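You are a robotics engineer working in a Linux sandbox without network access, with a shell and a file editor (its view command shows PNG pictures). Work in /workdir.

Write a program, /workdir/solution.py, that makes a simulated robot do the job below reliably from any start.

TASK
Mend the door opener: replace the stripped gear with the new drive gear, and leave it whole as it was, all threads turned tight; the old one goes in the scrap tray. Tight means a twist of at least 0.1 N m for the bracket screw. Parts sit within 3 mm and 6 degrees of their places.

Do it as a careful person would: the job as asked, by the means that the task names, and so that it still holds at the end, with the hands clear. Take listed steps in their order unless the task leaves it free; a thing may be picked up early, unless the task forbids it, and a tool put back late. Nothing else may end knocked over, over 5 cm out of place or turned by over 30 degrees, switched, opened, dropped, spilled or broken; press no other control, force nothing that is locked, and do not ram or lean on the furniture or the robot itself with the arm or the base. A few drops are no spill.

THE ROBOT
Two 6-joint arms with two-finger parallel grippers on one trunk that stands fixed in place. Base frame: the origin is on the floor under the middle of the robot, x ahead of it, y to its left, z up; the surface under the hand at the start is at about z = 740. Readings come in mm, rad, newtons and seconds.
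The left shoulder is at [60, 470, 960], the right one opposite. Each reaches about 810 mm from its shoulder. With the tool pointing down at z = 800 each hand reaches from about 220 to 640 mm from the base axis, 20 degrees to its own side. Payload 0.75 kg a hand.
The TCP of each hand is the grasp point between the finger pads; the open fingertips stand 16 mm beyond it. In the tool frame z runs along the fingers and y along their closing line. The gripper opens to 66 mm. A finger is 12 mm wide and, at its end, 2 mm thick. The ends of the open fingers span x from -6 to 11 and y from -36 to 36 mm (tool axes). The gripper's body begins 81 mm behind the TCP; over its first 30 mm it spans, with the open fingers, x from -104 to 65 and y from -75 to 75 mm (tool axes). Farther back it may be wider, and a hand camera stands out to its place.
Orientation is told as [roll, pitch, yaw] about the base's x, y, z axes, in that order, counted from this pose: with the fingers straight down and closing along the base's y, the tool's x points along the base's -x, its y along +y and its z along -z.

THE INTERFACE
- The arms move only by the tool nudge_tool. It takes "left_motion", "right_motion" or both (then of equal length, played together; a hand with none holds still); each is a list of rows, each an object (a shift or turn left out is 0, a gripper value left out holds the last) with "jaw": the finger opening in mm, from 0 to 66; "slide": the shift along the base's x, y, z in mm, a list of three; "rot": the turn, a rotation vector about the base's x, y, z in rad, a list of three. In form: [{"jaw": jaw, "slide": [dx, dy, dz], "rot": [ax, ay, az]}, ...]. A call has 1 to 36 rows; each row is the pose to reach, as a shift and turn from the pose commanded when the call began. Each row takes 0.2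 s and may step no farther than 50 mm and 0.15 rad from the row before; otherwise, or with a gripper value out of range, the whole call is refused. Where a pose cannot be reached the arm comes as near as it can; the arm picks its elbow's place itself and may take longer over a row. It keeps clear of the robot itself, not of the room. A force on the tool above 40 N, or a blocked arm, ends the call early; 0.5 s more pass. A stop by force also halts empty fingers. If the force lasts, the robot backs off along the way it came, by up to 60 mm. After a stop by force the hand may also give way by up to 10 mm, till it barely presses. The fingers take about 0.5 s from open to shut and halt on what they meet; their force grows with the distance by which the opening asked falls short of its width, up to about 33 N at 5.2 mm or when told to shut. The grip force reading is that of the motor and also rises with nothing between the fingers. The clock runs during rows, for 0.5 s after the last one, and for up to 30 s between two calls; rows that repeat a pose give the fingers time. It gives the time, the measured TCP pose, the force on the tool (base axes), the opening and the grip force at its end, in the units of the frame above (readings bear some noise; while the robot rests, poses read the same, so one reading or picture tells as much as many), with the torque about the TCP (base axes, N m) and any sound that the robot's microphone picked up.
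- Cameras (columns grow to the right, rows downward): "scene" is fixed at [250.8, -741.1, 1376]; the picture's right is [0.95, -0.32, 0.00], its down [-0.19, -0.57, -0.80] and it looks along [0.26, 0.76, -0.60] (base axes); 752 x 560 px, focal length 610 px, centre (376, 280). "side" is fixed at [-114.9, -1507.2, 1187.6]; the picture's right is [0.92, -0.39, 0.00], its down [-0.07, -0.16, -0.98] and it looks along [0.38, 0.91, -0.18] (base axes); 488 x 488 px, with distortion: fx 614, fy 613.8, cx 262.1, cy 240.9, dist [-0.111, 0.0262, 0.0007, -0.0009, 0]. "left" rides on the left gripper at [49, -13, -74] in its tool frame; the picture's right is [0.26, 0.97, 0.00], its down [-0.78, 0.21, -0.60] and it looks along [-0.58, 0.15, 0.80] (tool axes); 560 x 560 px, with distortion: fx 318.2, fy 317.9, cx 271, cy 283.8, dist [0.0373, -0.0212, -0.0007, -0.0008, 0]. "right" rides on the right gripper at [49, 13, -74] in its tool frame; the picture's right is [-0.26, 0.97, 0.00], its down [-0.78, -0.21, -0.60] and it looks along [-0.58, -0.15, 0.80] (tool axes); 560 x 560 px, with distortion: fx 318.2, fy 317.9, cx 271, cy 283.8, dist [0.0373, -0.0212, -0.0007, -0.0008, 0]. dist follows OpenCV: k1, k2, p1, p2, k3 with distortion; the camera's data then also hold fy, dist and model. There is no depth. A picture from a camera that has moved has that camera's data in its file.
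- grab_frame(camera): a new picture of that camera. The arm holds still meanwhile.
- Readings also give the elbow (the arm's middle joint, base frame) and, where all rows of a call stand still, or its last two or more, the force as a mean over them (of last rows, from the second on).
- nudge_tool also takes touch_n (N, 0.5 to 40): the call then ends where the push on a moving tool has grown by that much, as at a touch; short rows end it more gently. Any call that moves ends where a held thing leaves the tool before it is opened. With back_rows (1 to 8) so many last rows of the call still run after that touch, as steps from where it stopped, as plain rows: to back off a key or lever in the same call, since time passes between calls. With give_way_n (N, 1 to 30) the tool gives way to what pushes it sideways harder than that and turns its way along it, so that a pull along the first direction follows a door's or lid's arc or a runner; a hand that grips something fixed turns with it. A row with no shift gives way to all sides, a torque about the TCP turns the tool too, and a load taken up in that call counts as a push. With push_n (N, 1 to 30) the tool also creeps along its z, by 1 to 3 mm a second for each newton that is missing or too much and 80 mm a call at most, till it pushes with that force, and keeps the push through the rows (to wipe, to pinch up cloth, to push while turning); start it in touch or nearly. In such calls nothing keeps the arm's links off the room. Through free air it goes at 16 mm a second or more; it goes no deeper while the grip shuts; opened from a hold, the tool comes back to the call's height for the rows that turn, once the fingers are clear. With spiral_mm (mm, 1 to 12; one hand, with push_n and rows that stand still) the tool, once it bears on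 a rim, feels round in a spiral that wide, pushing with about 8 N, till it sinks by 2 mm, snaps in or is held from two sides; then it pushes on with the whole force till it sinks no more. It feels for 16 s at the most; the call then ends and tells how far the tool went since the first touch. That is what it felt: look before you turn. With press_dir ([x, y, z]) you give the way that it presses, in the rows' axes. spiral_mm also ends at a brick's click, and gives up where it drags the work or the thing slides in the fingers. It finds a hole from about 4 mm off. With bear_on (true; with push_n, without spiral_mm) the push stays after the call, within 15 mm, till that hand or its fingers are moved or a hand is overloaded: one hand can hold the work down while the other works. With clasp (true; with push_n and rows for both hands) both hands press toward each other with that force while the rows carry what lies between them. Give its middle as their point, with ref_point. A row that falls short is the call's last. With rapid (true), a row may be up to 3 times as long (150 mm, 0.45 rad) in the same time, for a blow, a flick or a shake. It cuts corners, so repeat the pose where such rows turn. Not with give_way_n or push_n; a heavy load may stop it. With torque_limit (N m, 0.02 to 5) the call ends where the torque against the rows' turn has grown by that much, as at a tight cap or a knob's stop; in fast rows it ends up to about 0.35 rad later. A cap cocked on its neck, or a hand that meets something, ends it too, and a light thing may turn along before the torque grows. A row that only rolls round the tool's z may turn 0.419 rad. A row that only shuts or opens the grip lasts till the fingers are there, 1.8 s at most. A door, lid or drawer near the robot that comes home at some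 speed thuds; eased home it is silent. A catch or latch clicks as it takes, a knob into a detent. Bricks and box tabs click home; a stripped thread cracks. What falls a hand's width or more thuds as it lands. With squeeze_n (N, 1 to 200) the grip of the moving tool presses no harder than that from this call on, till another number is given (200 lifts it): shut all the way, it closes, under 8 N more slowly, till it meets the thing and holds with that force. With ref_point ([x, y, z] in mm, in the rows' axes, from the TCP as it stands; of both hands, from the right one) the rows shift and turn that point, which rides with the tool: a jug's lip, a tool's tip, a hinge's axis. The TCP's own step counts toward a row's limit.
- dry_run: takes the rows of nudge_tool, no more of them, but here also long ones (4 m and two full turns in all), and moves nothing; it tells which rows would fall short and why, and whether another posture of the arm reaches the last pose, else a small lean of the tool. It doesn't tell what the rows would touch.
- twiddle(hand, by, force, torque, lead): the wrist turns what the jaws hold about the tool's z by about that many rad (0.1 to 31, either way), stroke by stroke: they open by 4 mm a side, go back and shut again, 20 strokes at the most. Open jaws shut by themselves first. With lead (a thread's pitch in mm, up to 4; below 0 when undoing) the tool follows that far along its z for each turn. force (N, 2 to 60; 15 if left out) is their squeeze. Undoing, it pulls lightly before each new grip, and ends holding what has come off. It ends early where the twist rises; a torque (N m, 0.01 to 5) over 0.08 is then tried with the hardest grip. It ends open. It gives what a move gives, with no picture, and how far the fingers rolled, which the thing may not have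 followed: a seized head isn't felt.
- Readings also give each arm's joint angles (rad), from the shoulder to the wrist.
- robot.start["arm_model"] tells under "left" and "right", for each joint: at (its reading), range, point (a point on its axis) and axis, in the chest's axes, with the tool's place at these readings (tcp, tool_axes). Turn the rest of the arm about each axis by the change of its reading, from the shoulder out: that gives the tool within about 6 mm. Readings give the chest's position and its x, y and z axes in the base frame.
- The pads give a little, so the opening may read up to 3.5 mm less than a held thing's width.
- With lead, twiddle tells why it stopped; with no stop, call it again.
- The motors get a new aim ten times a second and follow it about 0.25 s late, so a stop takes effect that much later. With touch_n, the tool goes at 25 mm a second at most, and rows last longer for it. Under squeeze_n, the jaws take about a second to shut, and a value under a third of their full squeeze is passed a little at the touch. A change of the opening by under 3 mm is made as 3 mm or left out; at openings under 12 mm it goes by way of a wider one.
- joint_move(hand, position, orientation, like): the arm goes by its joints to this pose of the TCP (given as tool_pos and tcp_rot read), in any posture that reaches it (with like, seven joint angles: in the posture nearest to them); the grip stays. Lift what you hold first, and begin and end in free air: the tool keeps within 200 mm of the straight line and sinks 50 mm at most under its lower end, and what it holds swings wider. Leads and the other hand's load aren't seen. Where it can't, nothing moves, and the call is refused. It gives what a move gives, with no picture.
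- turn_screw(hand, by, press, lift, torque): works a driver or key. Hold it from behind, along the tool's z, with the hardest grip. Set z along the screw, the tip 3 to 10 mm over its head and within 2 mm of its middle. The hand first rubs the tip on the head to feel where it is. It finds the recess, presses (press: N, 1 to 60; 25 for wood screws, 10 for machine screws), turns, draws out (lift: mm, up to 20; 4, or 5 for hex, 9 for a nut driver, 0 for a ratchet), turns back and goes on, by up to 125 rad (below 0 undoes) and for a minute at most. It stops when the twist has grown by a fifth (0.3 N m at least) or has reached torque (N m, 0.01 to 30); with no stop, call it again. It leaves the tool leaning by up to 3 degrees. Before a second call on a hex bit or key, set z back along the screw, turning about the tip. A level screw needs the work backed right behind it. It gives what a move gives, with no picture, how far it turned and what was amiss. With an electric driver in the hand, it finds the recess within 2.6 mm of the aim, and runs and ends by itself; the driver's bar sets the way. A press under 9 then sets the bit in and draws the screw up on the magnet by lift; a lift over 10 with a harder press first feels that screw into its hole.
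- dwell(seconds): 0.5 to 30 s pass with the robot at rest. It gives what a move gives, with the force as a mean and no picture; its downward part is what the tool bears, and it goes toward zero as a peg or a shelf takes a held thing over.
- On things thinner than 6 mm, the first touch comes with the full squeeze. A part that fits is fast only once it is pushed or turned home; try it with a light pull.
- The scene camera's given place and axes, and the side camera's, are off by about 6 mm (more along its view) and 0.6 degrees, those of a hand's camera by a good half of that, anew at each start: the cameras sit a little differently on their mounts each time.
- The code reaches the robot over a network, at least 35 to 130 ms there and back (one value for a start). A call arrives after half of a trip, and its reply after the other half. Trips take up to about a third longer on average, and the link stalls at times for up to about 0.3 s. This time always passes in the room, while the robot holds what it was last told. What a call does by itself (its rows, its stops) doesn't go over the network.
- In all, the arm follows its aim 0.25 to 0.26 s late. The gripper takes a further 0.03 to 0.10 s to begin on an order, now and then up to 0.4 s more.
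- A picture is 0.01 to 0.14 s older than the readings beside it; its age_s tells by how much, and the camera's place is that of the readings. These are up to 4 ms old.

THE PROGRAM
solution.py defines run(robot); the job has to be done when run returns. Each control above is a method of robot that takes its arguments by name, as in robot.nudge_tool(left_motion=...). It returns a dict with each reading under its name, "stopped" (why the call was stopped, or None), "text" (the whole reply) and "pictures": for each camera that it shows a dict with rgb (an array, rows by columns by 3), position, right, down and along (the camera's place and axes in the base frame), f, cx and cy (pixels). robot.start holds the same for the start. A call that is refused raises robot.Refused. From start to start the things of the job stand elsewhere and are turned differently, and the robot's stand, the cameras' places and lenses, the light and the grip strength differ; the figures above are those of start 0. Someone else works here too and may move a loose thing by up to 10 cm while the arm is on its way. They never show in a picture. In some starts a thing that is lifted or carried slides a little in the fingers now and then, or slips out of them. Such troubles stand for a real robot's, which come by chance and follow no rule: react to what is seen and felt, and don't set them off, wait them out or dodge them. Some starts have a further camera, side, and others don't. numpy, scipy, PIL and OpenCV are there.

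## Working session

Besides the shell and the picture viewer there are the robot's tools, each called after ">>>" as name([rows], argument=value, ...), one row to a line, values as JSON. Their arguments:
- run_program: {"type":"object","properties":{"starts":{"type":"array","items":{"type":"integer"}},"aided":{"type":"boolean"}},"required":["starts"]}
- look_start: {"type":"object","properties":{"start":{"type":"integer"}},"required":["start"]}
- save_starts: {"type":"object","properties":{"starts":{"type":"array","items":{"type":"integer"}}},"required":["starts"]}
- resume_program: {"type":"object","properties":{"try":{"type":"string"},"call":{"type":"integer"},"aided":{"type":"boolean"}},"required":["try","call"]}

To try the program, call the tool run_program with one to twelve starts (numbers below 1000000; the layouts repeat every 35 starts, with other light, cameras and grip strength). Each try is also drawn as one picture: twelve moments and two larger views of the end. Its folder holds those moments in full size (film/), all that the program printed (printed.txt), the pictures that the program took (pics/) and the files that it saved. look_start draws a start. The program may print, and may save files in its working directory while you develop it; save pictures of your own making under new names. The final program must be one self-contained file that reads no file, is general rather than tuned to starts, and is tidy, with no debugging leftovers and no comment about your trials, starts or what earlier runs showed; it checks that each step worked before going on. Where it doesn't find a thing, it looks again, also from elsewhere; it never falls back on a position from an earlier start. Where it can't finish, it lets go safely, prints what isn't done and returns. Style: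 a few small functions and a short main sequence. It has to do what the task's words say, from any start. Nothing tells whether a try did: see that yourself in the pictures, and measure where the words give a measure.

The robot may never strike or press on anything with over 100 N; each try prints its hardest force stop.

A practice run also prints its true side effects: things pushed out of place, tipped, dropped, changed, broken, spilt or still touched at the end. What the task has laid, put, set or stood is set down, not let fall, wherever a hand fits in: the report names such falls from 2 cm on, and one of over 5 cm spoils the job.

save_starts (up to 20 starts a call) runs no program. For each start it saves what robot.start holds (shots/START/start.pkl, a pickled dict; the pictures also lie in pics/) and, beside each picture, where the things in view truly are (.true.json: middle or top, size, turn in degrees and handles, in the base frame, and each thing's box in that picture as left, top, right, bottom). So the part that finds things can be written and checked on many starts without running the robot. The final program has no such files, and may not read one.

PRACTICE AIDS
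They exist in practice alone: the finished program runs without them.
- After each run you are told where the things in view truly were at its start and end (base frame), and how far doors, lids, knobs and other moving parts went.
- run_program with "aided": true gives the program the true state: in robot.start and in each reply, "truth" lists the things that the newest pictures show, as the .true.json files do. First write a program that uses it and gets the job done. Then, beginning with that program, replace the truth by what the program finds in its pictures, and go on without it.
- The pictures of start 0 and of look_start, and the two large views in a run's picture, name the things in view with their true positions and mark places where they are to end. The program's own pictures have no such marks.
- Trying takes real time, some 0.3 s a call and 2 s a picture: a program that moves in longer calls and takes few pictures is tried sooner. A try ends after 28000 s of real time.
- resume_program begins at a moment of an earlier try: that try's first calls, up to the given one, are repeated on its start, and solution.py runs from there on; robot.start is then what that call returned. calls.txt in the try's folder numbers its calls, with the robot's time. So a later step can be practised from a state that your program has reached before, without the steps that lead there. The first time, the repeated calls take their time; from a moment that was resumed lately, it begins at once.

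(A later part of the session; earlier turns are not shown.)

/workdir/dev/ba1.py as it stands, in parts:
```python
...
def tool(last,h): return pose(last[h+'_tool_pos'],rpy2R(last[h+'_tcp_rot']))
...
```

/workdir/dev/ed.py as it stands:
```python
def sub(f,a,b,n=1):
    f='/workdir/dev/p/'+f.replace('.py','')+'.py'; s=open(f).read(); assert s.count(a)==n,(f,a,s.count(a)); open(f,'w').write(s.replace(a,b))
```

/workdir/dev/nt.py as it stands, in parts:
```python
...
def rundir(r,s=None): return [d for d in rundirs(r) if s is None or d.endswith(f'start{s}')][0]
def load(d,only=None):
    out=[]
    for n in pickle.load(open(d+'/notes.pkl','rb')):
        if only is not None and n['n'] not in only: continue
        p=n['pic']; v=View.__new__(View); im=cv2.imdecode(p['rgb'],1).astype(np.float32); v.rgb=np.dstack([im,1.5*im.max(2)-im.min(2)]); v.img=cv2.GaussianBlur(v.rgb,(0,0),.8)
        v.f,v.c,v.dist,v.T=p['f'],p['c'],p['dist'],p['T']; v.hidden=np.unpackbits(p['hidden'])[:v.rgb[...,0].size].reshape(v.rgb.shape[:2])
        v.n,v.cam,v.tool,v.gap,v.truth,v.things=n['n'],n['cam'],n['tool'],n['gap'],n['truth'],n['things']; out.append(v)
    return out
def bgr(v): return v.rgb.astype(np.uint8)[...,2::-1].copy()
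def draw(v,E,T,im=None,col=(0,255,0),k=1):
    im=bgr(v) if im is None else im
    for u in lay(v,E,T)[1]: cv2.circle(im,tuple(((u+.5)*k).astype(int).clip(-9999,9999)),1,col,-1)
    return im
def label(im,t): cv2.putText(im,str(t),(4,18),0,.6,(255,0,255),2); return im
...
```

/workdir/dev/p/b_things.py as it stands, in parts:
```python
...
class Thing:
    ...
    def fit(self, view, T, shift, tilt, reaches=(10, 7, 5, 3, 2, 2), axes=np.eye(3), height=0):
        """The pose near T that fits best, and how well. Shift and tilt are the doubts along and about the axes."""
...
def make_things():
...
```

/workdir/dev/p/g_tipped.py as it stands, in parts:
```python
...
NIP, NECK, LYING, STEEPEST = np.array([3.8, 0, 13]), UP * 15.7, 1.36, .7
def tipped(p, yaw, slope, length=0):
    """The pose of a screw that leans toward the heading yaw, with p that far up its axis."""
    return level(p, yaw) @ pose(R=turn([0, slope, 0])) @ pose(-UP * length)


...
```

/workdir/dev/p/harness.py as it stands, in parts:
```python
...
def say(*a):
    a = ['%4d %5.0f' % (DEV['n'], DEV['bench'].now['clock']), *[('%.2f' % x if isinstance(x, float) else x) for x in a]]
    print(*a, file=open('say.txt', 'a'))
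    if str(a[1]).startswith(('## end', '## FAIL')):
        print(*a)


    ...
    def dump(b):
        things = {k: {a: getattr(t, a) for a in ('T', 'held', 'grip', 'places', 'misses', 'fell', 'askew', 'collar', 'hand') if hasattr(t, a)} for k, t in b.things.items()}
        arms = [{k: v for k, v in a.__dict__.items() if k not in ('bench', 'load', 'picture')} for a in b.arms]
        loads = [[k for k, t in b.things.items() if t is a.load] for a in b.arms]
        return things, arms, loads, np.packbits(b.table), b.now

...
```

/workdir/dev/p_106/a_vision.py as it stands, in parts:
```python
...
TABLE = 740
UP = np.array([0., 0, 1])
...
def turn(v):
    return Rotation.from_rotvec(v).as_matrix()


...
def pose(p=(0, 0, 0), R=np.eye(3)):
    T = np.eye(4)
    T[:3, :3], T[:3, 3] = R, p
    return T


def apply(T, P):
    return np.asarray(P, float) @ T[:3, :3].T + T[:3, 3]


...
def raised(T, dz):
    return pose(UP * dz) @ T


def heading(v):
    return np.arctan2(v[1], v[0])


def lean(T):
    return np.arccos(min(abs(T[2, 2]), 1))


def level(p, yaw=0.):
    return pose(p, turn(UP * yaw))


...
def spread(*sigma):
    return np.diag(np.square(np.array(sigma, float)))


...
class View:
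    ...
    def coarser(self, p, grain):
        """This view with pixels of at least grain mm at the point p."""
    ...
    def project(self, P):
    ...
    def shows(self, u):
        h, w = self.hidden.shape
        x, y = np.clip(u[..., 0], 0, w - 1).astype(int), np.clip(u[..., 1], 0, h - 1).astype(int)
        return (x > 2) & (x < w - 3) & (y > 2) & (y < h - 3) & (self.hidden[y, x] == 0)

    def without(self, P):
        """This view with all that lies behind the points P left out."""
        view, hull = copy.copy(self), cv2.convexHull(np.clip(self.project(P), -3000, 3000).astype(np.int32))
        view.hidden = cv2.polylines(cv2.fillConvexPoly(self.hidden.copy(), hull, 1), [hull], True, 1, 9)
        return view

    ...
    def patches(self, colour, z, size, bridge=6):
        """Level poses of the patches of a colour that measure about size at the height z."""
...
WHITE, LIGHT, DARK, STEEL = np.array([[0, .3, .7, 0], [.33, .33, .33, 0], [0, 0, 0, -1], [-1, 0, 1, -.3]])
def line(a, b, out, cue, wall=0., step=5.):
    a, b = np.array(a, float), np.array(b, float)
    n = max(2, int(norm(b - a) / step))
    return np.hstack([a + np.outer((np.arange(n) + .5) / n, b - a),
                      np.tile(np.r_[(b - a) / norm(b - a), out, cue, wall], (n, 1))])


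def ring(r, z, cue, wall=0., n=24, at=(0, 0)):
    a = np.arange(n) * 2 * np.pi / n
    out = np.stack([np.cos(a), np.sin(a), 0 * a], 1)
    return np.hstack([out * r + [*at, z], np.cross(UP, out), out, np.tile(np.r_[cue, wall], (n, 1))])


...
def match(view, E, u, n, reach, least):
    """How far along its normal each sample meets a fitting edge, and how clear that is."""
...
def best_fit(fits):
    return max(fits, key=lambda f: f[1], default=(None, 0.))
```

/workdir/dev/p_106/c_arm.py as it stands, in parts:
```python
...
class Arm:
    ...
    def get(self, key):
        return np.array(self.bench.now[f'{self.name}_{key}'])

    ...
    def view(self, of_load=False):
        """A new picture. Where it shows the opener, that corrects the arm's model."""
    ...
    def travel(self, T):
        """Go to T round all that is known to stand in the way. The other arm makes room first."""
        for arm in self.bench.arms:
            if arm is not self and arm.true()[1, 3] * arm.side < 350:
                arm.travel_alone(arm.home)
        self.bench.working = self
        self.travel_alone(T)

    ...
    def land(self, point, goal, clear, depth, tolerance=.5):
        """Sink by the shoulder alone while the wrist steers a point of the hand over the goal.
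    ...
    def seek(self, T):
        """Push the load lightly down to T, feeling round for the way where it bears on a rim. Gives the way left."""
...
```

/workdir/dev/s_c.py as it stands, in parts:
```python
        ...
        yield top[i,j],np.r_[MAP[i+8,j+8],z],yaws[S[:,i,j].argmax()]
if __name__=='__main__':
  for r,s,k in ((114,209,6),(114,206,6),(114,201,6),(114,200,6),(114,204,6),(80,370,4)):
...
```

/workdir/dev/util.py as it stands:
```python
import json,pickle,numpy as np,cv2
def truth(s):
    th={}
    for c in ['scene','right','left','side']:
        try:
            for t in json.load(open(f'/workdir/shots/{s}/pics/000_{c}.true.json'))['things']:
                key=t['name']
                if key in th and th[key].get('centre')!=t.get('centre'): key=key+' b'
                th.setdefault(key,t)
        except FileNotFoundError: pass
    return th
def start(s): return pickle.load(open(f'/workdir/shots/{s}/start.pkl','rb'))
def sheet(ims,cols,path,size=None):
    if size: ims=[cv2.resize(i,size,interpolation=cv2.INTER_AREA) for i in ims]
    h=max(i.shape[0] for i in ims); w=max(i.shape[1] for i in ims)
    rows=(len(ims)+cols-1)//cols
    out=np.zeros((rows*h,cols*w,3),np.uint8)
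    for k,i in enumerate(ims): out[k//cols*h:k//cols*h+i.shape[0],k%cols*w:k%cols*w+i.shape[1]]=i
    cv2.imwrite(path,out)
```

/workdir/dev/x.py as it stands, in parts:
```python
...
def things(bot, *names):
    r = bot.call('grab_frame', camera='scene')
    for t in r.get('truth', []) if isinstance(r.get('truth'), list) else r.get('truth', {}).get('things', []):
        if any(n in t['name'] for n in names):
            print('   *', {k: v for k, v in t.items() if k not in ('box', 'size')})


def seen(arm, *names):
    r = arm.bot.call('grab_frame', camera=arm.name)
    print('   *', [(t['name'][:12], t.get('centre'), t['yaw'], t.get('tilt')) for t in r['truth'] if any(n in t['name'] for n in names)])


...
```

```bash
cd /workdir/dev; cat > sy.sh <<'E'
#!/bin/bash
d=$(ls -d /workdir/runs/*_start* | tail -1); echo $d
grep -vE '^ *[0-9]+ +[0-9]+ +(locate|route|land |head)' $d/say.txt | awk '/\* bracket screw/{if(seen[$0]++ || last[substr($0,12)]++)next} {print}' | cut -c1-190 | tail -${1:-70}
E
chmod +x sy.sh; ./sy.sh
```

```text
/workdir/runs/116_start1072
 529   889 ## end 9 cpu 0.27
 543   905    * bracket screw [445.0, -82.0, 819.0] -91.00 66
 543   905    * bracket screw [456.0, -198.0, 819.0] -105.00 66
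 558   920 ## height right None
 562   925 at hole [15.17 -1.7   6.03] [-5.27 57.41] 0.77
 562   925 screw trip 53.73 right angle 28.65 tilts [28.76 28.65] twists -0.60 -0.00
 566   932 screw [ 452.09 -184.73  821.52] [-8.08 56.56] 0.34
 569   935 screw [ 450.67 -184.05  821.52] [-5.14 55.38] 0.50
 577   946     landed [ 0.97 -0.52  2.16] [-0.9 -1.7  4.2] 6
 578   948 pinched [ 1.13 -0.03 -0.36] [-0.48  0.13  0.17] 10.4 [-6.  -3.6  3. ]
 584   960    * bracket screw [444.0, -82.0, 819.0] -91.00 66
 584   960    * bracket screw [449.0, -197.0, 839.0] -67.00 12
 591   969     landed [0.55 0.11 0.26] [-2.2 -1.   4.3] 6
 593   970    * bracket screw [450.0, -199.0, 824.0] -67.00 19
 595   974     landed [1.02 0.73 0.54] [-1.2  0.8  5.9] 1
 597   975    * bracket screw [450.0, -198.0, 824.0] -67.00 26
 601   980    * bracket screw [455.0, -195.0, 819.0] -68.00 65
 625  1006 ## height right None
 629  1011 at hole [9.12 6.29 5.97] [33.52 68.09] 0.87
 629  1011 screw trip 86.41 right angle 45.84 tilts [22.26 40.11] twists -0.05 -0.93
 633  1020 screw [ 447.2  -176.04  821.45] [35.09 70.85] 0.70
 636  1023 screw [ 447.22 -176.04  821.43] [35.2 71. ] 0.68
 642  1031     landed [0.32 0.52 0.87] [-1.2  0.1  0.7] 4
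 643  1034 pinched [0.37 0.03 0.12] [-0.25  0.42  0.08] 10.4 [-1.1 -0.7  1.6]
 649  1046    * bracket screw [453.0, -198.0, 842.0] -127.00 4
 657  1056     landed [-0.04 -0.36 -1.88] [-2.6 -3.3  5.6] 7
 659  1058    * bracket screw [453.0, -197.0, 825.0] -124.00 5
 662  1062     landed [ 0.13 -0.48 -0.65] [-1.2 -0.1  5.2] 2
 664  1063    * bracket screw [451.0, -198.0, 824.0] -119.00 17
 668  1068    * bracket screw [445.0, -199.0, 819.0] -86.00 67
 694  1098 ## height right None
 698  1103 at hole [-10.96  -2.48   6.03] [-165.86   68.26] 0.68
 698  1103 screw trip 72.96 right angle 34.38 tilts [33.88 34.38] twists -0.54 0.85
 702  1111 screw [ 428.09 -185.28  821.53] [-160.5    67.46] 0.62
 707  1116 screw [ 428.24 -185.25  821.54] [-160.43   68.13] 0.66
 713  1124     landed [ 0.26 -0.47  1.5 ] [-1.4 -0.6  2.7] 4
 714  1126 pinched [0.6  0.65 1.02] [-2.13 -0.53  3.19] 10.0 [0.6 0.3 1.6]
 718  1134    * bracket screw [451.0, -197.0, 838.0] -34.00 6
 724  1143     landed [-1.82 -0.   -4.99] [-5.  -4.8  2.2] 5
 726  1144    * bracket screw [450.0, -198.0, 819.0] -33.00 5
 728  1147     landed [-1.06  1.69 -0.43] [-0.4 -0.1  0.1] 1
 730  1148    * bracket screw [451.0, -198.0, 819.0] -33.00 2
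 734  1153    * bracket screw [450.0, -198.0, 817.0] -33.00 0
 746  1168 ## height right 6.74
 776  1204 ## height left None
 782  1212 at hole [-11.48  -0.07   6.01] [-177.1    70.95] 0.80
 782  1212 screw trip 86.81 right angle 34.38 tilts [36.57 34.38] twists -0.97 1.53
 786  1221 screw [427.87 -66.55 821.51] [-174.22   69.91] 0.63
 789  1224 screw [428.08 -66.45 821.5 ] [-172.3    69.11] 0.53
 794  1230     landed [-0.16 -0.28  1.08] [-1.7 -0.9  1.7] 3
 795  1233 pinched [ 0.01 -0.78  0.59] [-0.89  0.36  0.71] 10.0 [-2.4 -3.3  4. ]
 800  1243    * bracket screw [451.0, -82.0, 841.0] 41.00 3
 811  1258     landed [-0.16  0.56 -1.09] [-1.4 -1.3  2.7] 10
 813  1259    * bracket screw [451.0, -82.0, 824.0] 42.00 3
 816  1264     landed [-1.49  0.34 -0.45] [-5.8 -6.7  1.6] 2
 818  1265    * bracket screw [450.0, -82.0, 820.0] 42.00 3
 822  1270    * bracket screw [450.0, -82.0, 817.0] 42.00 0
 834  1286 ## height left 6.96
```

```bash
cd /workdir/dev; cat > e_.py <<'E'
from ed import sub
sub('g_tipped', """    arm.travel(pose(hole + UP * 16 - apply(hand, tip)) @ hand)
""", """    hand = pose(hole - apply(hand, tip)) @ hand
    arm.travel(raised(hand, 16))
""")
sub('g_tipped', """    arm.land(NIP, hole + UP * 10, 2, 0, 1.5)
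""", """    arm.seek(raised(hand, -8))
""")
sub('g_tipped', "SQUEEZE = 8", "SQUEEZE = 200")
sub('g_tipped', ".03 if lean(T) > 1.3 else .15, .3)", ".04, .3)")
sub('g_tipped', "((0, 7), (.65, 5), (1.15, 1))", "((0, 7), (.7, 4), (1.15, 1.5))")
E
python3 e_.py; python3 mp.py from=111:1072:9 last=9 x=x_stand
```

```text
resume 111_start1072 call 529
```

>>> resume_program(try="107_start1072", call=539, aided=true)

```text
start 1072: the program ran to its end; ended at 1113 s after 165 calls; force stops 0; side effects: none; picture: runs/117_start1072/film.png
truly, at the start (base frame, mm): new drive gear middle [487.0, 181.0, 755.0], turned -106.0 degrees; bearing bracket middle [450.0, -140.0, 818.0], turned -90.0 degrees; chain sprocket middle [450.0, -140.0, 833.0], turned -90.0 degrees; bracket screw middle [450.0, -82.0, 811.0], turned -90.0 degrees; bracket screw middle [450.0, -198.0, 811.0], turned -90.0 degrees; shaft cap middle [450.0, -140.0, 851.0], turned -90.0 degrees; stripped gear middle [450.0, -140.0, 789.0], turned -90.0 degrees; scrap tray inside top [562.0, -351.0, 744.0], turned -17.0 degrees; cross screwdriver middle [384.0, -501.0, 848.0], turned -78.0 degrees; screw block middle [349.0, -447.0, 775.0], turned -60.0 degrees; scrap tray middle [562.0, -351.0, 754.0], turned -107.0 degrees
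truly, at the end (base frame, mm): new drive gear middle [450.0, -140.0, 789.0], turned 164.0 degrees; bearing bracket middle [450.0, -139.0, 818.0], turned -90.0 degrees; chain sprocket middle [294.0, -77.0, 748.0], turned -80.0 degrees; bracket screw middle [450.0, -82.0, 817.0], turned 42.0 degrees; bracket screw middle [450.0, -198.0, 817.0], turned -74.0 degrees; shaft cap middle [330.0, -138.0, 748.0], turned -79.0 degrees; stripped gear middle [567.0, -348.0, 759.0], turned -75.0 degrees; scrap tray inside top [562.0, -351.0, 744.0], turned -17.0 degrees; scrap tray middle [562.0, -351.0, 754.0], turned -107.0 degrees; leaflet middle [798.0, -128.0, 873.0], turned -102.0 degrees; screw block middle [349.0, -447.0, 775.0], turned -60.0 degrees; cross screwdriver middle [384.0, -501.0, 848.0], turned -78.0 degrees
 529   889 ## end 9 cpu 0.41
```

```bash
cd /workdir/dev; ./sy.sh; python3 mp.py from=114:206:9 last=9 x=x_stand
```

```text
/workdir/runs/117_start1072
 529   889 ## end 9 cpu 0.41
 543   905    * bracket screw [445.0, -82.0, 819.0] -91.00 66
 543   905    * bracket screw [456.0, -198.0, 819.0] -105.00 66
 558   921 ## height right None
 562   925 at hole [ 7.77 -0.8   8.95] [-5.3  40.06] 0.73
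 562   925 screw trip 36.53 right angle 17.19 tilts [22.88 17.19] twists -0.63 -0.00
 566   932 screw [ 447.63 -183.06  824.44] [-2.05 40.1 ] 0.62
 569   935 screw [ 447.4  -182.87  824.43] [-1.39 40.14] 0.76
 573   940     landed [-1.   -0.31 -2.22] [-4.  -3.2  1.8] 2
 574   942 pinched [-0.98 -0.19 -3.25] [-0.49  0.99 -0.16] 9.6 [-8.8 -4.8  2.1]
 578   950    * bracket screw [445.0, -81.0, 819.0] -91.00 66
 578   950    * bracket screw [452.0, -196.0, 843.0] -71.00 23
 588   963     landed [ 1.01  0.05 -1.88] [-3.5 -2.4  3.7] 9
 590   964    * bracket screw [451.0, -197.0, 823.0] -71.00 24
 591   982    seek [-1.7  -1.96 -0.3 ] [ -9.7 -10.9  14.4]  None
 594   984    * bracket screw [444.0, -82.0, 819.0] -90.00 66
 594   984    * bracket screw [450.0, -198.0, 817.0] -74.00 0
 610  1003 ## height right 6.69
 638  1035 ## height left None
 644  1043 at hole [-11.57  -0.54   5.81] [-176.95   66.  ] 0.66
 644  1043 screw trip 74.44 right angle 34.38 tilts [31.63 34.38] twists -0.94 1.53
 648  1050 screw [428.11 -66.95 821.31] [-174.45   66.  ] 0.59
 651  1052 screw [428.32 -66.76 821.3 ] [-173.02   66.  ] 0.67
 656  1059     landed [-0.44 -1.02  0.36] [-2.  -2.4  4.6] 3
 657  1061 pinched [-0.36 -0.74  0.18] [-1.    0.23  0.83] 9.6 [-2.  -2.   3.5]
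 662  1071    * bracket screw [450.0, -81.0, 841.0] 41.00 2
 672  1085     landed [ 0.92  0.33 -1.27] [-2.  -2.3  3.1] 9
 674  1086    * bracket screw [452.0, -81.0, 825.0] 43.00 1
 675  1090    seek [-1.3   0.34 -1.21] [-2.6 -4.7  0.1] : it sank and bears again, or is held from two sides; the com None
 678  1092    * bracket screw [450.0, -82.0, 817.0] 42.00 0
 694  1112 ## height left 6.80
resume 114_start206 call 500
```

>>> resume_program(try="114_start206", call=500, aided=true)

```text
start 206: the program ran to its end; ended at 3861 s after 1820 calls; force stops 0; side effects: opn cap on the floor; picture: runs/118_start206/film.png
truly, at the start (base frame, mm): new drive gear middle [530.0, 378.0, 755.0], turned 179.0 degrees; bearing bracket middle [400.0, 10.0, 818.0], turned -90.0 degrees; chain sprocket middle [400.0, 10.0, 833.0], turned -90.0 degrees; bracket screw middle [400.0, 68.0, 811.0], turned -90.0 degrees; bracket screw middle [400.0, -48.0, 811.0], turned -90.0 degrees; shaft cap middle [400.0, 10.0, 851.0], turned -90.0 degrees; stripped gear middle [400.0, 10.0, 789.0], turned -90.0 degrees; scrap tray inside top [429.0, -247.0, 744.0], turned -2.0 degrees; cross screwdriver middle [320.0, -327.0, 848.0], turned -99.0 degrees; screw block middle [307.0, -265.0, 775.0], turned -81.0 degrees; scrap tray middle [429.0, -247.0, 754.0], turned -92.0 degrees
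truly, at the end (base frame, mm): new drive gear middle [400.0, 10.0, 789.0], turned 99.0 degrees; bearing bracket middle [400.0, 10.0, 810.0], turned -89.0 degrees; chain sprocket middle [273.0, 147.0, 748.0], turned -94.0 degrees; bracket screw middle [271.0, -12.0, 744.0], turned 148.0 degrees; shaft cap middle [-629.0, -230.0, 11.0], turned 13.0 degrees; stripped gear middle [430.0, -238.0, 759.0], turned -135.0 degrees; scrap tray inside top [429.0, -247.0, 744.0], turned -2.0 degrees; cross screwdriver middle [320.0, -327.0, 848.0], turned -99.0 degrees; screw block middle [307.0, -265.0, 775.0], turned -81.0 degrees; scrap tray middle [429.0, -247.0, 754.0], turned -92.0 degrees; leaflet middle [784.0, 52.0, 873.0], turned -94.0 degrees
 500   836 ## end 9 cpu 0.66
```

```bash
cd /workdir/dev; ./sy.sh; python3 mp.py from=114:209:9 last=9 x=x_stand
```

```text
/workdir/runs/118_start206
1984  3286 closer (array([720.69,  53.59, 745.55]), array([115.98,  78.04])) 0.33
1991  3300 speck [ 675.49 -597.66  745.39] 0.67
1995  3307 closer (array([ 654.  , -587.45,  745.4 ]), array([90.  , 77.92])) 0.00
1997  3308 speck [ 319.35 -428.16  745.43] 0.78
2002  3319 closer None 0.00
2005  3323 speck [229.68 140.99 745.4 ] 0.82
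2009  3331 closer (array([224.05, 111.99, 745.41]), array([150.52,  78.02])) 0.40
2011  3332 speck [762.32  55.61 745.44] 0.85
2021  3349 closer (array([724.74,  49.64, 745.55]), array([112.05,  77.92])) 0.35
2026  3356 speck [783.93 102.11 745.38] 0.61
2032  3367 closer None 0.00
2034  3369 speck [722.59  64.36 745.45] 0.83
2038  3376 closer None 0.00
2045  3391 speck [ 584.38 -436.39  745.35] 0.62
2049  3398 closer (array([ 602.51, -453.95,  745.4 ]), array([67.5 , 77.92])) 0.00
2051  3400 speck [ 319.56 -428.25  745.43] 0.78
2058  3411 closer None 0.00
2063  3420 speck [ 491.99 -653.42  745.44] 0.58
2067  3426 closer None 0.00
2069  3427 speck [ 319.43 -428.26  745.43] 0.82
2073  3435 closer (array([ 312.05, -423.49,  745.4 ]), array([22.5 , 77.92])) 0.00
2076  3438 speck [225.74 468.49 745.41] 0.51
2080  3444 closer (array([225.75, 466.59, 745.42]), array([-161.35,   77.86])) 0.43
2082  3446 speck [ 319.28 -428.2   745.43] 0.78
2086  3450 closer None 0.00
2089  3455 speck [489.72 498.64 745.41] 0.16
2113  3482 ## height left None
2120  3491 at hole [-0.3  -0.13  8.71] [-0.03  0.11] 0.48
2127  3505 speck [ 721.58 -309.73  745.41] 0.91
2131  3513 closer (array([ 700.63, -285.37,  745.4 ]), array([45.  , 77.92])) 0.00
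2134  3519 speck [ 721.39 -309.69  745.4 ] 0.69
2138  3526 closer (array([ 700.63, -285.37,  745.4 ]), array([45.  , 77.92])) 0.00
2142  3535 speck [228.29 463.84 745.41] 0.59
2146  3542 closer (array([223.52, 463.4 , 745.4 ]), array([-165.71,   77.88])) 0.24
2148  3544 speck [ 298.05 -151.14  745.45] 0.84
2155  3558 closer (array([ 265.76, -186.77,  745.4 ]), array([178.3 ,  77.77])) 0.43
2162  3574 speck [764.69 245.71 745.45] 0.59
2166  3581 closer None 0.00
2168  3582 speck [ 322.74 -152.83  745.31] 0.77
2175  3600 closer (array([ 324.6 , -154.65,  745.4 ]), array([-68.34,  77.93])) 0.28
2178  3606 speck [ 298.81 -147.04  745.4 ] 0.68
2183  3616 closer (array([ 326.45, -151.91,  745.4 ]), array([-65.18,  77.9 ])) 0.23
2185  3617 speck [762.1   55.69 745.43] 0.77
2196  3640 closer (array([720.17,  54.2 , 745.5 ]), array([112.17,  77.92])) 0.32
2203  3653 speck [ 721.96 -307.22  745.42] 0.59
2207  3660 closer (array([ 691.45, -282.  ,  745.4 ]), array([180.  ,  77.92])) 0.00
2209  3661 speck [762.3   55.63 745.44] 0.76
2217  3679 closer (array([775.42,  41.89, 745.34]), array([66.77, 77.92])) 0.33
2223  3688 speck [229.16 141.19 745.4 ] 0.86
2227  3695 closer (array([224.55, 111.79, 745.38]), array([148.63,  77.93])) 0.37
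2229  3696 speck [ 322.81 -153.02  745.32] 0.77
2236  3713 closer (array([ 324.79, -154.56,  745.4 ]), array([-65.43,  77.92])) 0.28
2242  3725 speck [783.94 102.06 745.38] 0.62
2248  3736 closer None 0.00
2250  3738 speck [ 297.9  -151.12  745.45] 0.84
2258  3757 closer (array([ 265.09, -187.79,  745.4 ]), array([178.37,  77.85])) 0.41
2264  3768 speck [ 713.85 -309.49  745.42] 0.62
2269  3778 closer (array([ 698.63, -283.37,  745.4 ]), array([45.  , 77.92])) 0.00
2271  3779 speck [762.24  55.69 745.43] 0.75
2279  3797 closer (array([724.71,  50.11, 745.54]), array([113.07,  77.95])) 0.33
2286  3809 speck [ 491.82 -655.06  745.43] 0.58
2290  3816 closer None 0.00
2292  3817 speck [ 319.28 -426.73  745.43] 0.76
2296  3825 closer None 0.00
2299  3828 speck [323.6  221.44 745.46] 0.55
2303  3835 closer (array([337.43, 218.78, 745.39]), array([12.23, 77.97])) 0.47
2305  3836 speck [ 319.41 -427.99  745.42] 0.79
2312  3849 closer None 0.00
2315  3852 speck [741.81 121.02 745.46] 0.52
2320  3861 closer (array([745.69,  90.43, 745.49]), array([135.24,  77.93])) 0.20
resume 114_start209 call 537
```

```bash
cd /workdir/dev; ls -la ../runs/118_start206/*.pkl; grep -E 'closer|at hole' ../runs/118_start206/say.txt | head -14 | cut -c1-150; cat > s_e.py <<'E'
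from nt import *
def plan(v,c,z,half=25,px=200):
    g=np.linspace(-half,half,px); X,Y=np.meshgrid(g,-g); P=np.stack([X+c[0],Y+c[1],0*X+z],-1); u=v.project(P).astype(np.float32)
    return cv2.remap(v.rgb,u[...,0],u[...,1],cv2.INTER_CUBIC).clip(0,255).astype(np.uint8)[...,2::-1].copy()
N=pickle.load(open(rundir(118)+'/notes.pkl','rb'))
keep=[n for n in N if n['n']<960]
import os; os.makedirs('/workdir/dev/d118',exist_ok=True); pickle.dump(keep,open('/workdir/dev/d118/notes.pkl','wb')); del N
V=load('/workdir/dev/d118'); print(len(V))
ims=[]
for v in V:
    if v.n>530 and len(ims)<24:
        im=bgr(v); ims.append(label(cv2.resize(im,(320,320),interpolation=cv2.INTER_AREA),v.n))
sheet(ims,6,'/workdir/dev/a.png')
E
python3 s_e.py; grep -E 'closer|speck' ../runs/118_start206/say.txt | head -24 | cut -c1-120
```

```text
-rw-r--r-- 1 agent agent   6206564 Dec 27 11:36 ../runs/118_start206/log.pkl
-rw-r--r-- 1 agent agent 210139019 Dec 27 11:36 ../runs/118_start206/notes.pkl
-rw-r--r-- 1 agent agent  16755976 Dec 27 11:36 ../runs/118_start206/states.pkl
 533   875 at hole [5.42 4.59 8.94] [42.15 40.16] 0.51
 539   885 closer (array([ 413.37, -353.37,  745.4 ]), array([135.  ,  77.92])) 0.00
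 548   900 closer (array([ 696.51, -281.95,  745.4 ]), array([67.5 , 77.92])) 0.00
 558   918 closer (array([ 263.98, -191.28,  745.42]), array([178.56,  78.01])) 0.46
 566   933 closer (array([ 702.63, -277.37,  745.4 ]), array([45.  , 77.92])) 0.00
 572   941 closer (array([ 714.55, -660.  ,  745.4 ]), array([ 0.  , 77.92])) 0.00
 579   953 closer None 0.00
 587   970 closer None 0.00
 594   982 closer None 0.00
 601   994 closer (array([ 332.51, -381.95,  745.4 ]), array([67.5 , 77.92])) 0.00
 612  1014 closer (array([276.4 , -18.53, 745.39]), array([27.85, 77.87])) 0.43
 624  1036 closer None 0.00
 634  1053 closer None 0.00
 640  1061 closer None 0.00
104
 535   877 speck [ 444.1  -313.74  745.4 ] 0.87
 539   885 closer (array([ 413.37, -353.37,  745.4 ]), array([135.  ,  77.92])) 0.00
 544   893 speck [ 717.55 -308.08  745.41] 0.74
 548   900 closer (array([ 696.51, -281.95,  745.4 ]), array([67.5 , 77.92])) 0.00
 550   902 speck [ 298.27 -151.02  745.45] 0.84
 558   918 closer (array([ 263.98, -191.28,  745.42]), array([178.56,  78.01])) 0.46
 562   926 speck [ 715.83 -302.23  745.42] 0.70
 566   933 closer (array([ 702.63, -277.37,  745.4 ]), array([45.  , 77.92])) 0.00
 568   934 speck [ 733.37 -659.95  745.41] 0.84
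 572   941 closer (array([ 714.55, -660.  ,  745.4 ]), array([ 0.  , 77.92])) 0.00
 575   945 speck [764.92 245.72 745.46] 0.67
 579   953 closer None 0.00
 581   954 speck [ 319.1  -427.14  745.45] 0.78
 587   970 closer None 0.00
 590   974 speck [766.53 245.73 745.44] 0.56
 594   982 closer None 0.00
 596   983 speck [ 319.03 -428.04  745.42] 0.78
 601   994 closer (array([ 332.51, -381.95,  745.4 ]), array([67.5 , 77.92])) 0.00
 607  1004 speck [275.76 -17.33 745.41] 0.74
 612  1014 closer (array([276.4 , -18.53, 745.39]), array([27.85, 77.87])) 0.43
 614  1015 speck [ 319.6  -428.12  745.42] 0.84
 624  1036 closer None 0.00
 630  1046 speck [ 719.59 -307.98  745.42] 0.78
 634  1053 closer None 0.00
```

View /workdir/dev/a.png

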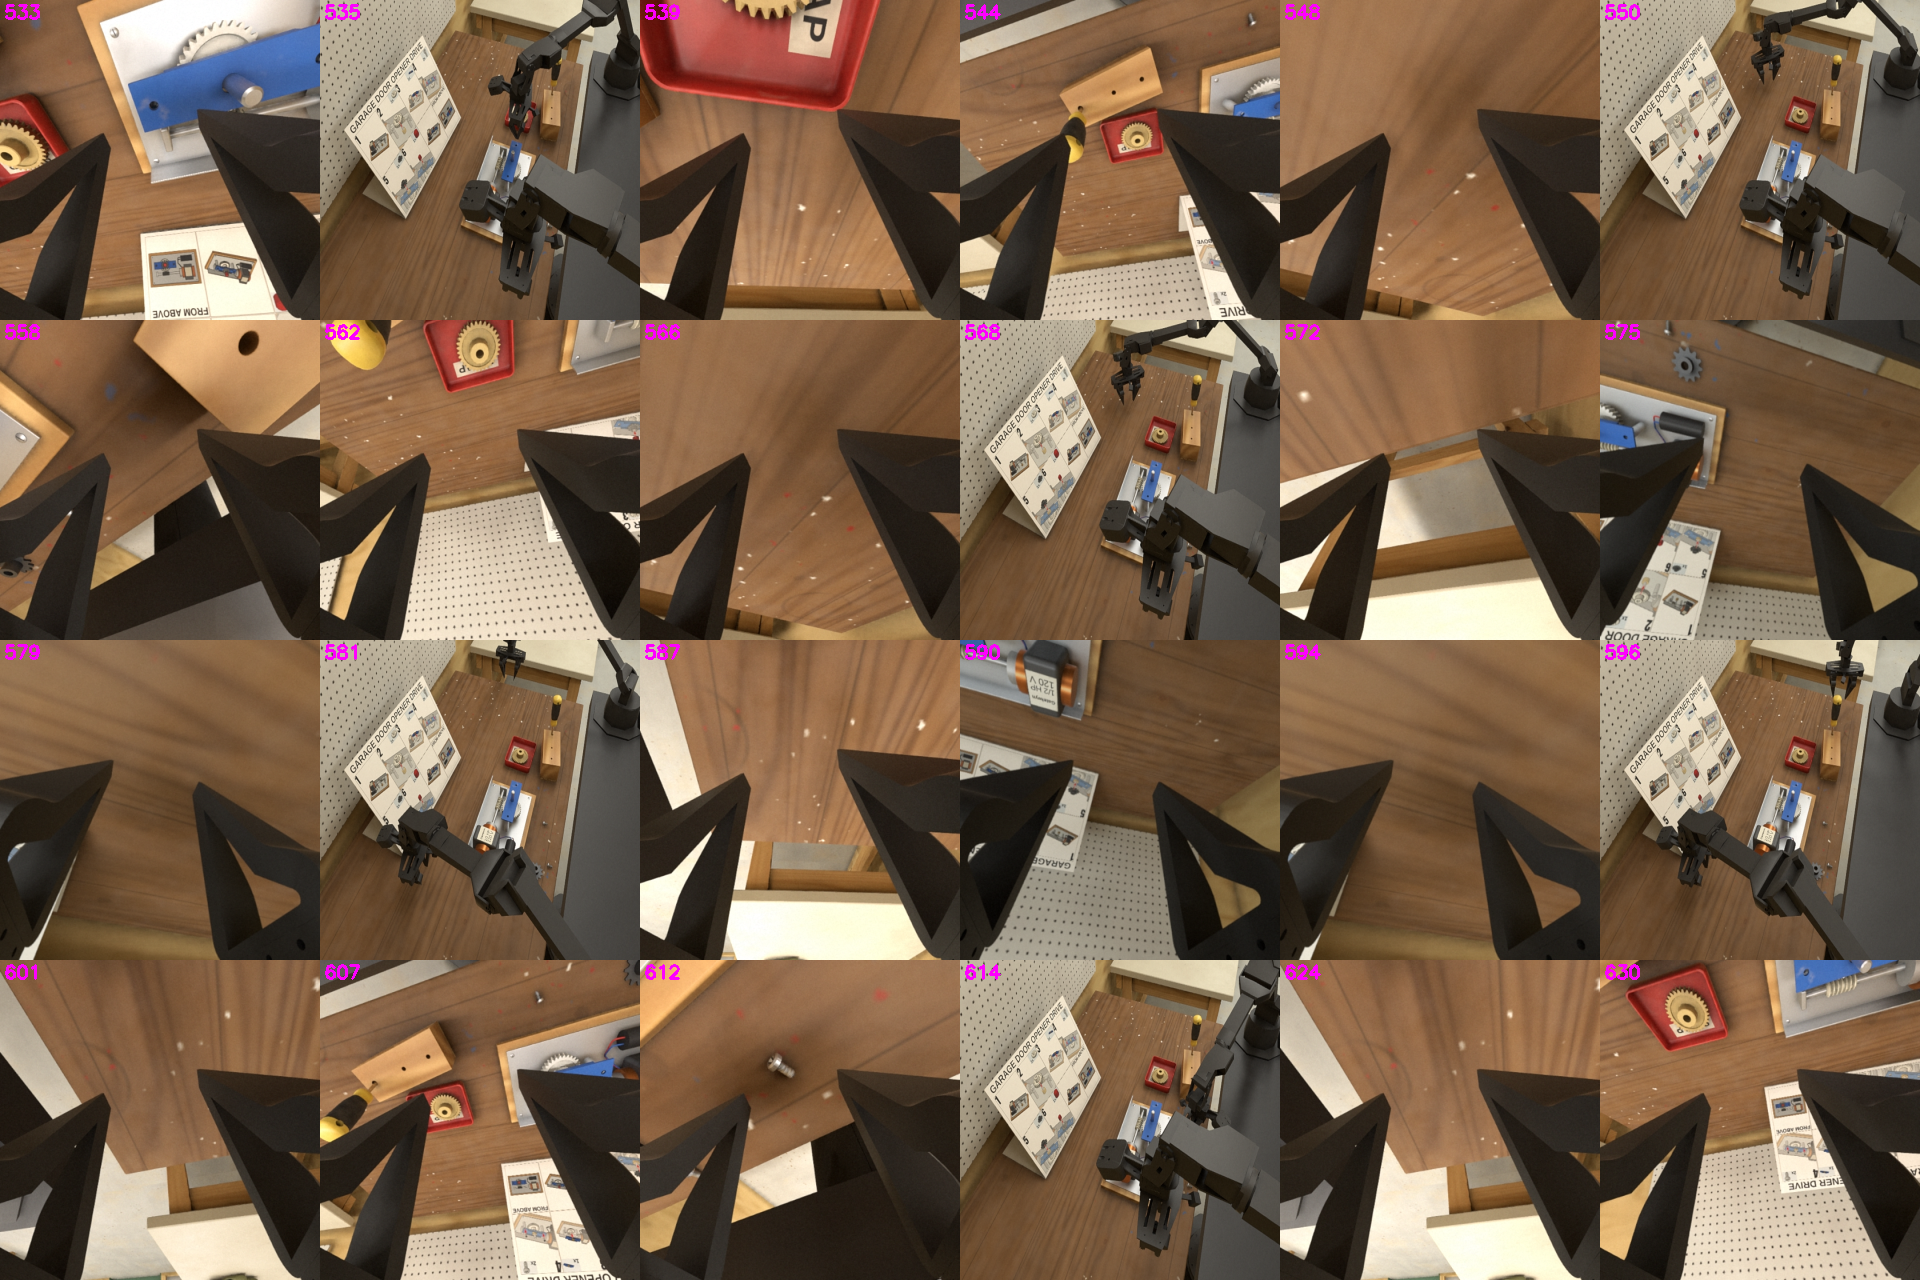

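```bash
cd /workdir/dev; cat > s_e.py <<'E'
from nt import *
import re,os
L=open(rundir(118)+'/say.txt').read().splitlines()
good=[]
for l in L:
    m=re.match(r' *(\d+) +\d+ closer \(array\(\[(.*?)\]\), array\(\[(.*?)\]\)\) (.*)',l)
    if m:
        p=np.array(eval(m[2]))
        if min(norm(p[:2]-(276,-18)),norm(p[:2]-(224,112)))<20: good.append((int(m[1]),p,np.radians(eval(m[3])),float(m[4])))
print(len(good))
if not os.path.exists('d118b'):
    N=pickle.load(open(rundir(118)+'/notes.pkl','rb')); os.makedirs('d118b'); pickle.dump([n for n in N if n['n'] in [g[0] for g in good]],open('d118b/notes.pkl','wb')); del N
V=load('d118b'); ims=[]
for v,(n,p,a,g) in list(zip(V,good))[:12]:
    T=tipped(p,a[0],a[1],15.7); eye=apply(inv(T),v.T[:3,3]); Tf=T@level((0,0,0),heading(eye))
    sides=[line((0,s*r,lo),(0,s*r,hi),(0,s,0),STEEL,step=1.2) for s in (-1,1) for r,lo,hi in ((3,1,12),(5.4,13.5,18))]
    E=np.vstack([ring(5.4,18,STEEL,4.5,20) if eye[2]>15.7 else ring(5.4,13.5,STEEL,-4.5,20),*sides])
    k=5; im=cv2.resize(bgr(v),None,fx=k,fy=k,interpolation=cv2.INTER_CUBIC); draw(v,E,Tf,im,k=k)
    c=(v.project(apply(T,UP*9))*k).astype(int); im=np.pad(im,((200,200),(200,200),(0,0)))[c[1]:c[1]+400,c[0]:c[0]+400].copy()
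    ims.append(label(im,f'{n} {g}'))
sheet(ims,4,'/workdir/dev/a.png')
E
python3 s_e.py
```

```text
9
```

View /workdir/dev/a.png

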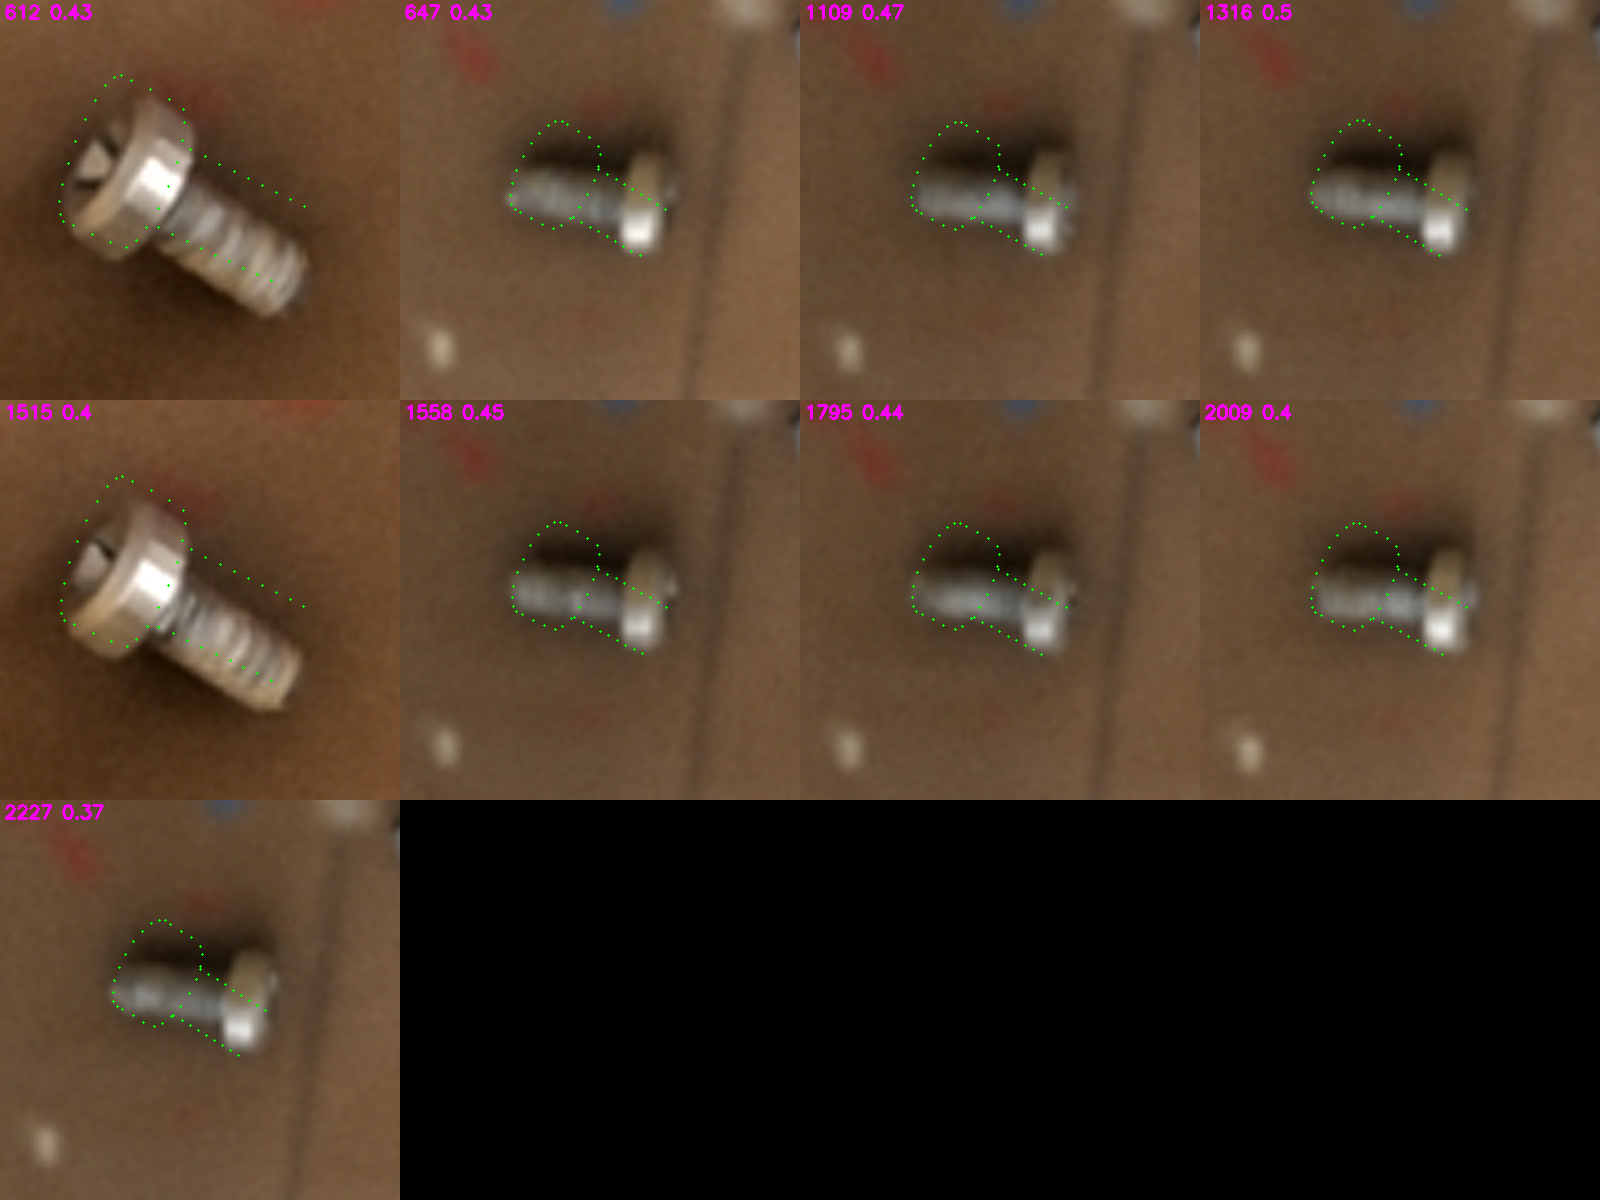

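```bash
cd /workdir/dev; cat > s_f.py <<'E'
from nt import *
import re,time
def glint(r,g,b):
    return cv2.dilate(np.uint8(b > 1.3*cv2.medianBlur(b.astype(np.uint8),19)+4), np.ones((2,2)))
def fs(view,T,shift,cues):
    def outline(cue):
        sides = [line((0, s * r, low), (0, s * r, high), (0, s, 0), cue, step=1.2)
                 for s in (-1, 1) for r, low, high in ((2.9, 1, 12), (5.4, 13.5, 18))]
        head=ring(5.4, 17.7, cue, 4.2, 20) if eye[2] > NECK[2] else ring(5.4, 13.5, cue, -4.2, 20)
        return np.vstack([head, *sides,line((0,-2,0),(0,2,0),(0,0,-1),cue,step=1)])
    eye, axes = apply(inv(T), view.T[:3, 3]), np.kron(np.eye(2), turn(UP * heading(T[:, 2])))
    doubt = axes @ spread(shift, shift, .5, .001, .04, .3) @ axes.T
    T, good, _ = best_fit(fit(view, outline(cue), T @ level((0, 0, 0), heading(eye)),
                              apply(T, UP*9), doubt, reaches=(7, 5, 3, 2, 2)) for cue in cues)
    return tipped(T[:3, 3], heading(T[:, 2]), lean(T)), good
def cands(v,cues,grain):
    out=[]
    for P in v.patches(glint,TABLE+4,(13,20),4):
        d=norm(P[:3,3]-v.T[:3,3])
        if d>400: continue
        c=v.coarser(P[:3,3],grain)
        T,g=best_fit(fs(c,tipped(P[:3,3],heading(P[:,1])+a,LYING,10),3,cues) for a in np.arange(6)*np.pi/3)
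        out.append((g,T,d))
    return sorted(out,key=lambda o:-o[0])
def past(v):
    for box in make_things()['opener'].boxes:
        v=v.without(apply(v.things['opener'][0], list(itertools.product(*zip(box[:3], box[3:])))))
    return v
if __name__=='__main__':
  sets=[('c',load('d118b')[:6])]+[('f',[v for v in load('d118') if v.cam!='scene' and v.n>530][:16])]
  for r,s,k in ((114,209,6),(114,206,6),(114,201,6),(114,200,6),(80,370,4)):
    sets.append((s,[v for v in load(rundir(r,s))[-12:] if v.cam!='scene' and v.truth and v.tool[2,3]>915][-k:]))
  for s,V in sets:
    for v in V:
        tr=[np.array(t['centre'],float) for t in v.truth if t['name']=='bracket screw' and t.get('tilt',0)>70 and t['centre'][2]<750]
        print(s,v.n,round(v.tool[2,3]),sum(bool(past(v).shows(v.project(t))) for t in tr),end=' ')
        for cues,grain in (([WHITE],.5),([WHITE],.8),([LIGHT],.6)):
            o=cands(past(v),cues,grain)
            print('|',len(o),' '.join(f"{g*100:.0f}{'T(%.0f)'%np.degrees(heading(T[:,2])) if any(norm((apply(T,UP*9)-t)[:2])<30 for t in tr) else 'f%d'%d}" for g,T,d in o[:3]),end=' ')
        print()
E
python3 s_f.py
```

```text
c 612 789 1 | 7 75T(16) 34f199 32f166 | 7 54T(15) 47f166 29f199 | 7 67T(17) 40f166 29f199 
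c 647 842 2 | 5 48f174 43T(-120) 41T(-71) | 5 48f174 47T(-72) 43T(-120) | 5 48T(-172) 12f174 10T(32) 
c 1109 841 2 | 6 57T(3) 47T(-177) 33T(-22) | 6 51T(4) 47T(-177) 45T(-71) | 6 53T(4) 41T(18) 15T(153) 
c 1316 842 2 | 8 62f381 47T(-174) 34T(-18) | 8 62f381 47T(-73) 47T(-174) | 8 52T(-174) 36f179 17f199 
c 1515 789 1 | 7 34T(177) 33f166 32f198 | 7 52T(28) 46f166 31f198 | 7 61T(16) 46f198 38f166 
c 1558 842 2 | 6 52T(4) 45T(-172) 42f175 | 6 55T(2) 48f175 47T(-72) | 6 47T(3) 39T(113) 12f175 
f 533 884 0 | 5 32f322 18f267 0f303 | 5 32f322 18f267 0f303 | 5 32f322 18f267 0f303 
f 539 802 0 | 6 51f203 39f384 10f158 | 6 51f203 39f384 26f158 | 6 51f203 47f384 23f158 
f 544 1055 1 | 1 45f391 | 1 45f391 | 1 43f391 
f 548 784 0 | 5 45f245 30f320 22f360 | 5 43f245 30f320 22f360 | 5 43f245 30f320 21f360 
f 558 826 0 | 5 48f269 40f235 18f154 | 5 48f269 43f235 35f154 | 5 52f269 40f235 21f154 
f 562 1051 0 | 2 39f375 33f397 | 2 39f375 33f397 | 2 35f375 35f397 
f 566 787 0 | 4 29f327 25f364 0f158 | 4 29f327 25f364 0f158 | 4 29f327 28f364 0f158 
f 572 789 0 | 4 30f153 17f136 4f154 | 4 30f153 29f136 12f154 | 4 34f153 34f136 7f154 
f 575 1046 1 | 3 55T(-23) 43f382 34f379 | 3 55T(-23) 43f382 34f379 | 3 34f379 31T(-22) 22f382 
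f 579 788 0 | 4 39f345 23f245 0f141 | 4 39f345 23f245 4f166 | 4 42f345 25f245 8f166 
f 587 887 0 | 4 16f304 16f246 12f308 | 4 17f246 16f304 12f308 | 4 19f304 16f246 12f308 
f 590 1047 0 | 1 0f376 | 1 0f376 | 1 4f376 
f 594 787 0 | 2 20f242 0f164 | 2 23f242 0f164 | 2 26f242 0f164 
f 601 877 0 | 7 58f325 39f248 34f306 | 7 58f325 42f248 34f306 | 7 57f325 39f248 34f306 
f 607 1047 1 | 2 68T(18) 46f391 | 2 68T(18) 46f391 | 2 64T(18) 45f391 
f 612 789 1 | 7 75T(16) 34f199 32f166 | 7 54T(15) 47f166 29f199 | 7 67T(17) 40f166 29f199 
209 544 1028 1 | 3 47T(13) 36f398 30f356 | 3 47T(13) 36f398 30f356 | 3 44T(13) 29f356 13f398 
209 547 928 1 | 10 45f374 37f339 36f264 | 10 45f374 37f339 36f264 | 10 41f264 39f339 33f267 
209 550 930 1 | 8 66T(5) 41f304 34f271 | 8 66T(5) 41f304 34f271 | 8 53T(170) 32f271 30f304 
209 553 933 1 | 8 59T(-1) 51f268 34f339 | 8 59T(-1) 51f268 34f339 | 8 54T(-1) 34f339 30f308 
209 556 929 0 | 4 12f309 0f332 0f348 | 4 12f309 0f332 0f348 | 4 13f309 6f305 0f332 
209 559 928 1 | 10 43T(164) 42f306 30f331 | 10 43T(164) 42f306 30f331 | 10 39T(0) 24f306 11f331 
206 507 1027 1 | 1 32f398 | 1 32f398 | 1 16f398 
206 510 927 2 | 12 56T(4) 50T(19) 39f270 | 12 56T(4) 50T(19) 39f270 | 12 48T(19) 43f270 40T(1) 
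206 513 931 2 | 11 47T(1) 42T(-29) 41T(19) | 11 47T(1) 42T(-29) 41T(19) | 11 43T(0) 40T(19) 31f312 
206 516 933 2 | 10 42f275 41T(3) 41T(80) | 10 42f275 41T(3) 41T(80) | 10 42T(3) 34f275 28f345 
206 519 928 0 | 4 7f313 0f336 0f307 | 4 7f313 0f336 0f307 | 4 12f313 6f342 0f336 
206 522 927 1 | 9 42T(-26) 33f331 4f310 | 9 42T(-26) 33f331 4f310 | 9 13T(-29) 11f331 0f370 
201 698 1025 1 | 2 51T(-169) 39f387 | 2 51T(-169) 39f387 | 2 46T(-170) 16f387 
201 701 927 0 | 12 50f356 44f278 41f325 | 12 50f356 44f278 41f325 | 12 44f356 44f278 40f262 
201 704 929 1 | 7 55T(-163) 45f302 34f330 | 7 55T(-163) 45f302 34f330 | 7 53T(-163) 30f302 28f340 
201 707 933 0 | 6 39f276 33f339 26f276 | 6 39f276 33f339 26f276 | 6 34f339 26f276 23f309 
201 710 926 0 | 6 47f382 0f332 0f320 | 6 47f382 0f332 0f320 | 6 45f382 0f332 0f320 
201 713 928 1 | 9 43f297 33f320 28T(21) | 9 43f297 33f320 28T(21) | 9 26T(-30) 11f320 9f297 
200 541 1022 0 | 1 49f397 | 1 49f397 | 1 49f397 
200 544 932 1 | 7 50T(155) 47f318 34f339 | 7 50T(155) 47f318 34f339 | 7 49T(155) 44f318 34f339 
200 547 923 0 | 5 27f392 25f340 4f314 | 5 27f392 25f340 4f314 | 5 30f392 26f314 25f340 
200 550 923 0 | 4 28f391 27f337 13f313 | 4 28f391 27f337 13f313 | 4 28f391 24f337 23f313 
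200 553 925 0 | 5 77f399 6f360 0f317 | 5 77f399 6f360 0f317 | 5 77f399 9f360 0f317 
200 556 931 0 | 7 53f362 29f299 28f316 | 7 53f362 29f299 28f316 | 7 58f362 30f316 29f299 
370 625 1028 1 | 3 64T(-26) 39f390 34f357 | 3 64T(-26) 39f390 34f357 | 3 59T(-7) 41f390 34f357 
370 647 1028 1 | 4 51T(135) 39f389 34f356 | 4 51T(135) 39f389 34f356 | 4 51T(135) 39f389 33f356 
```

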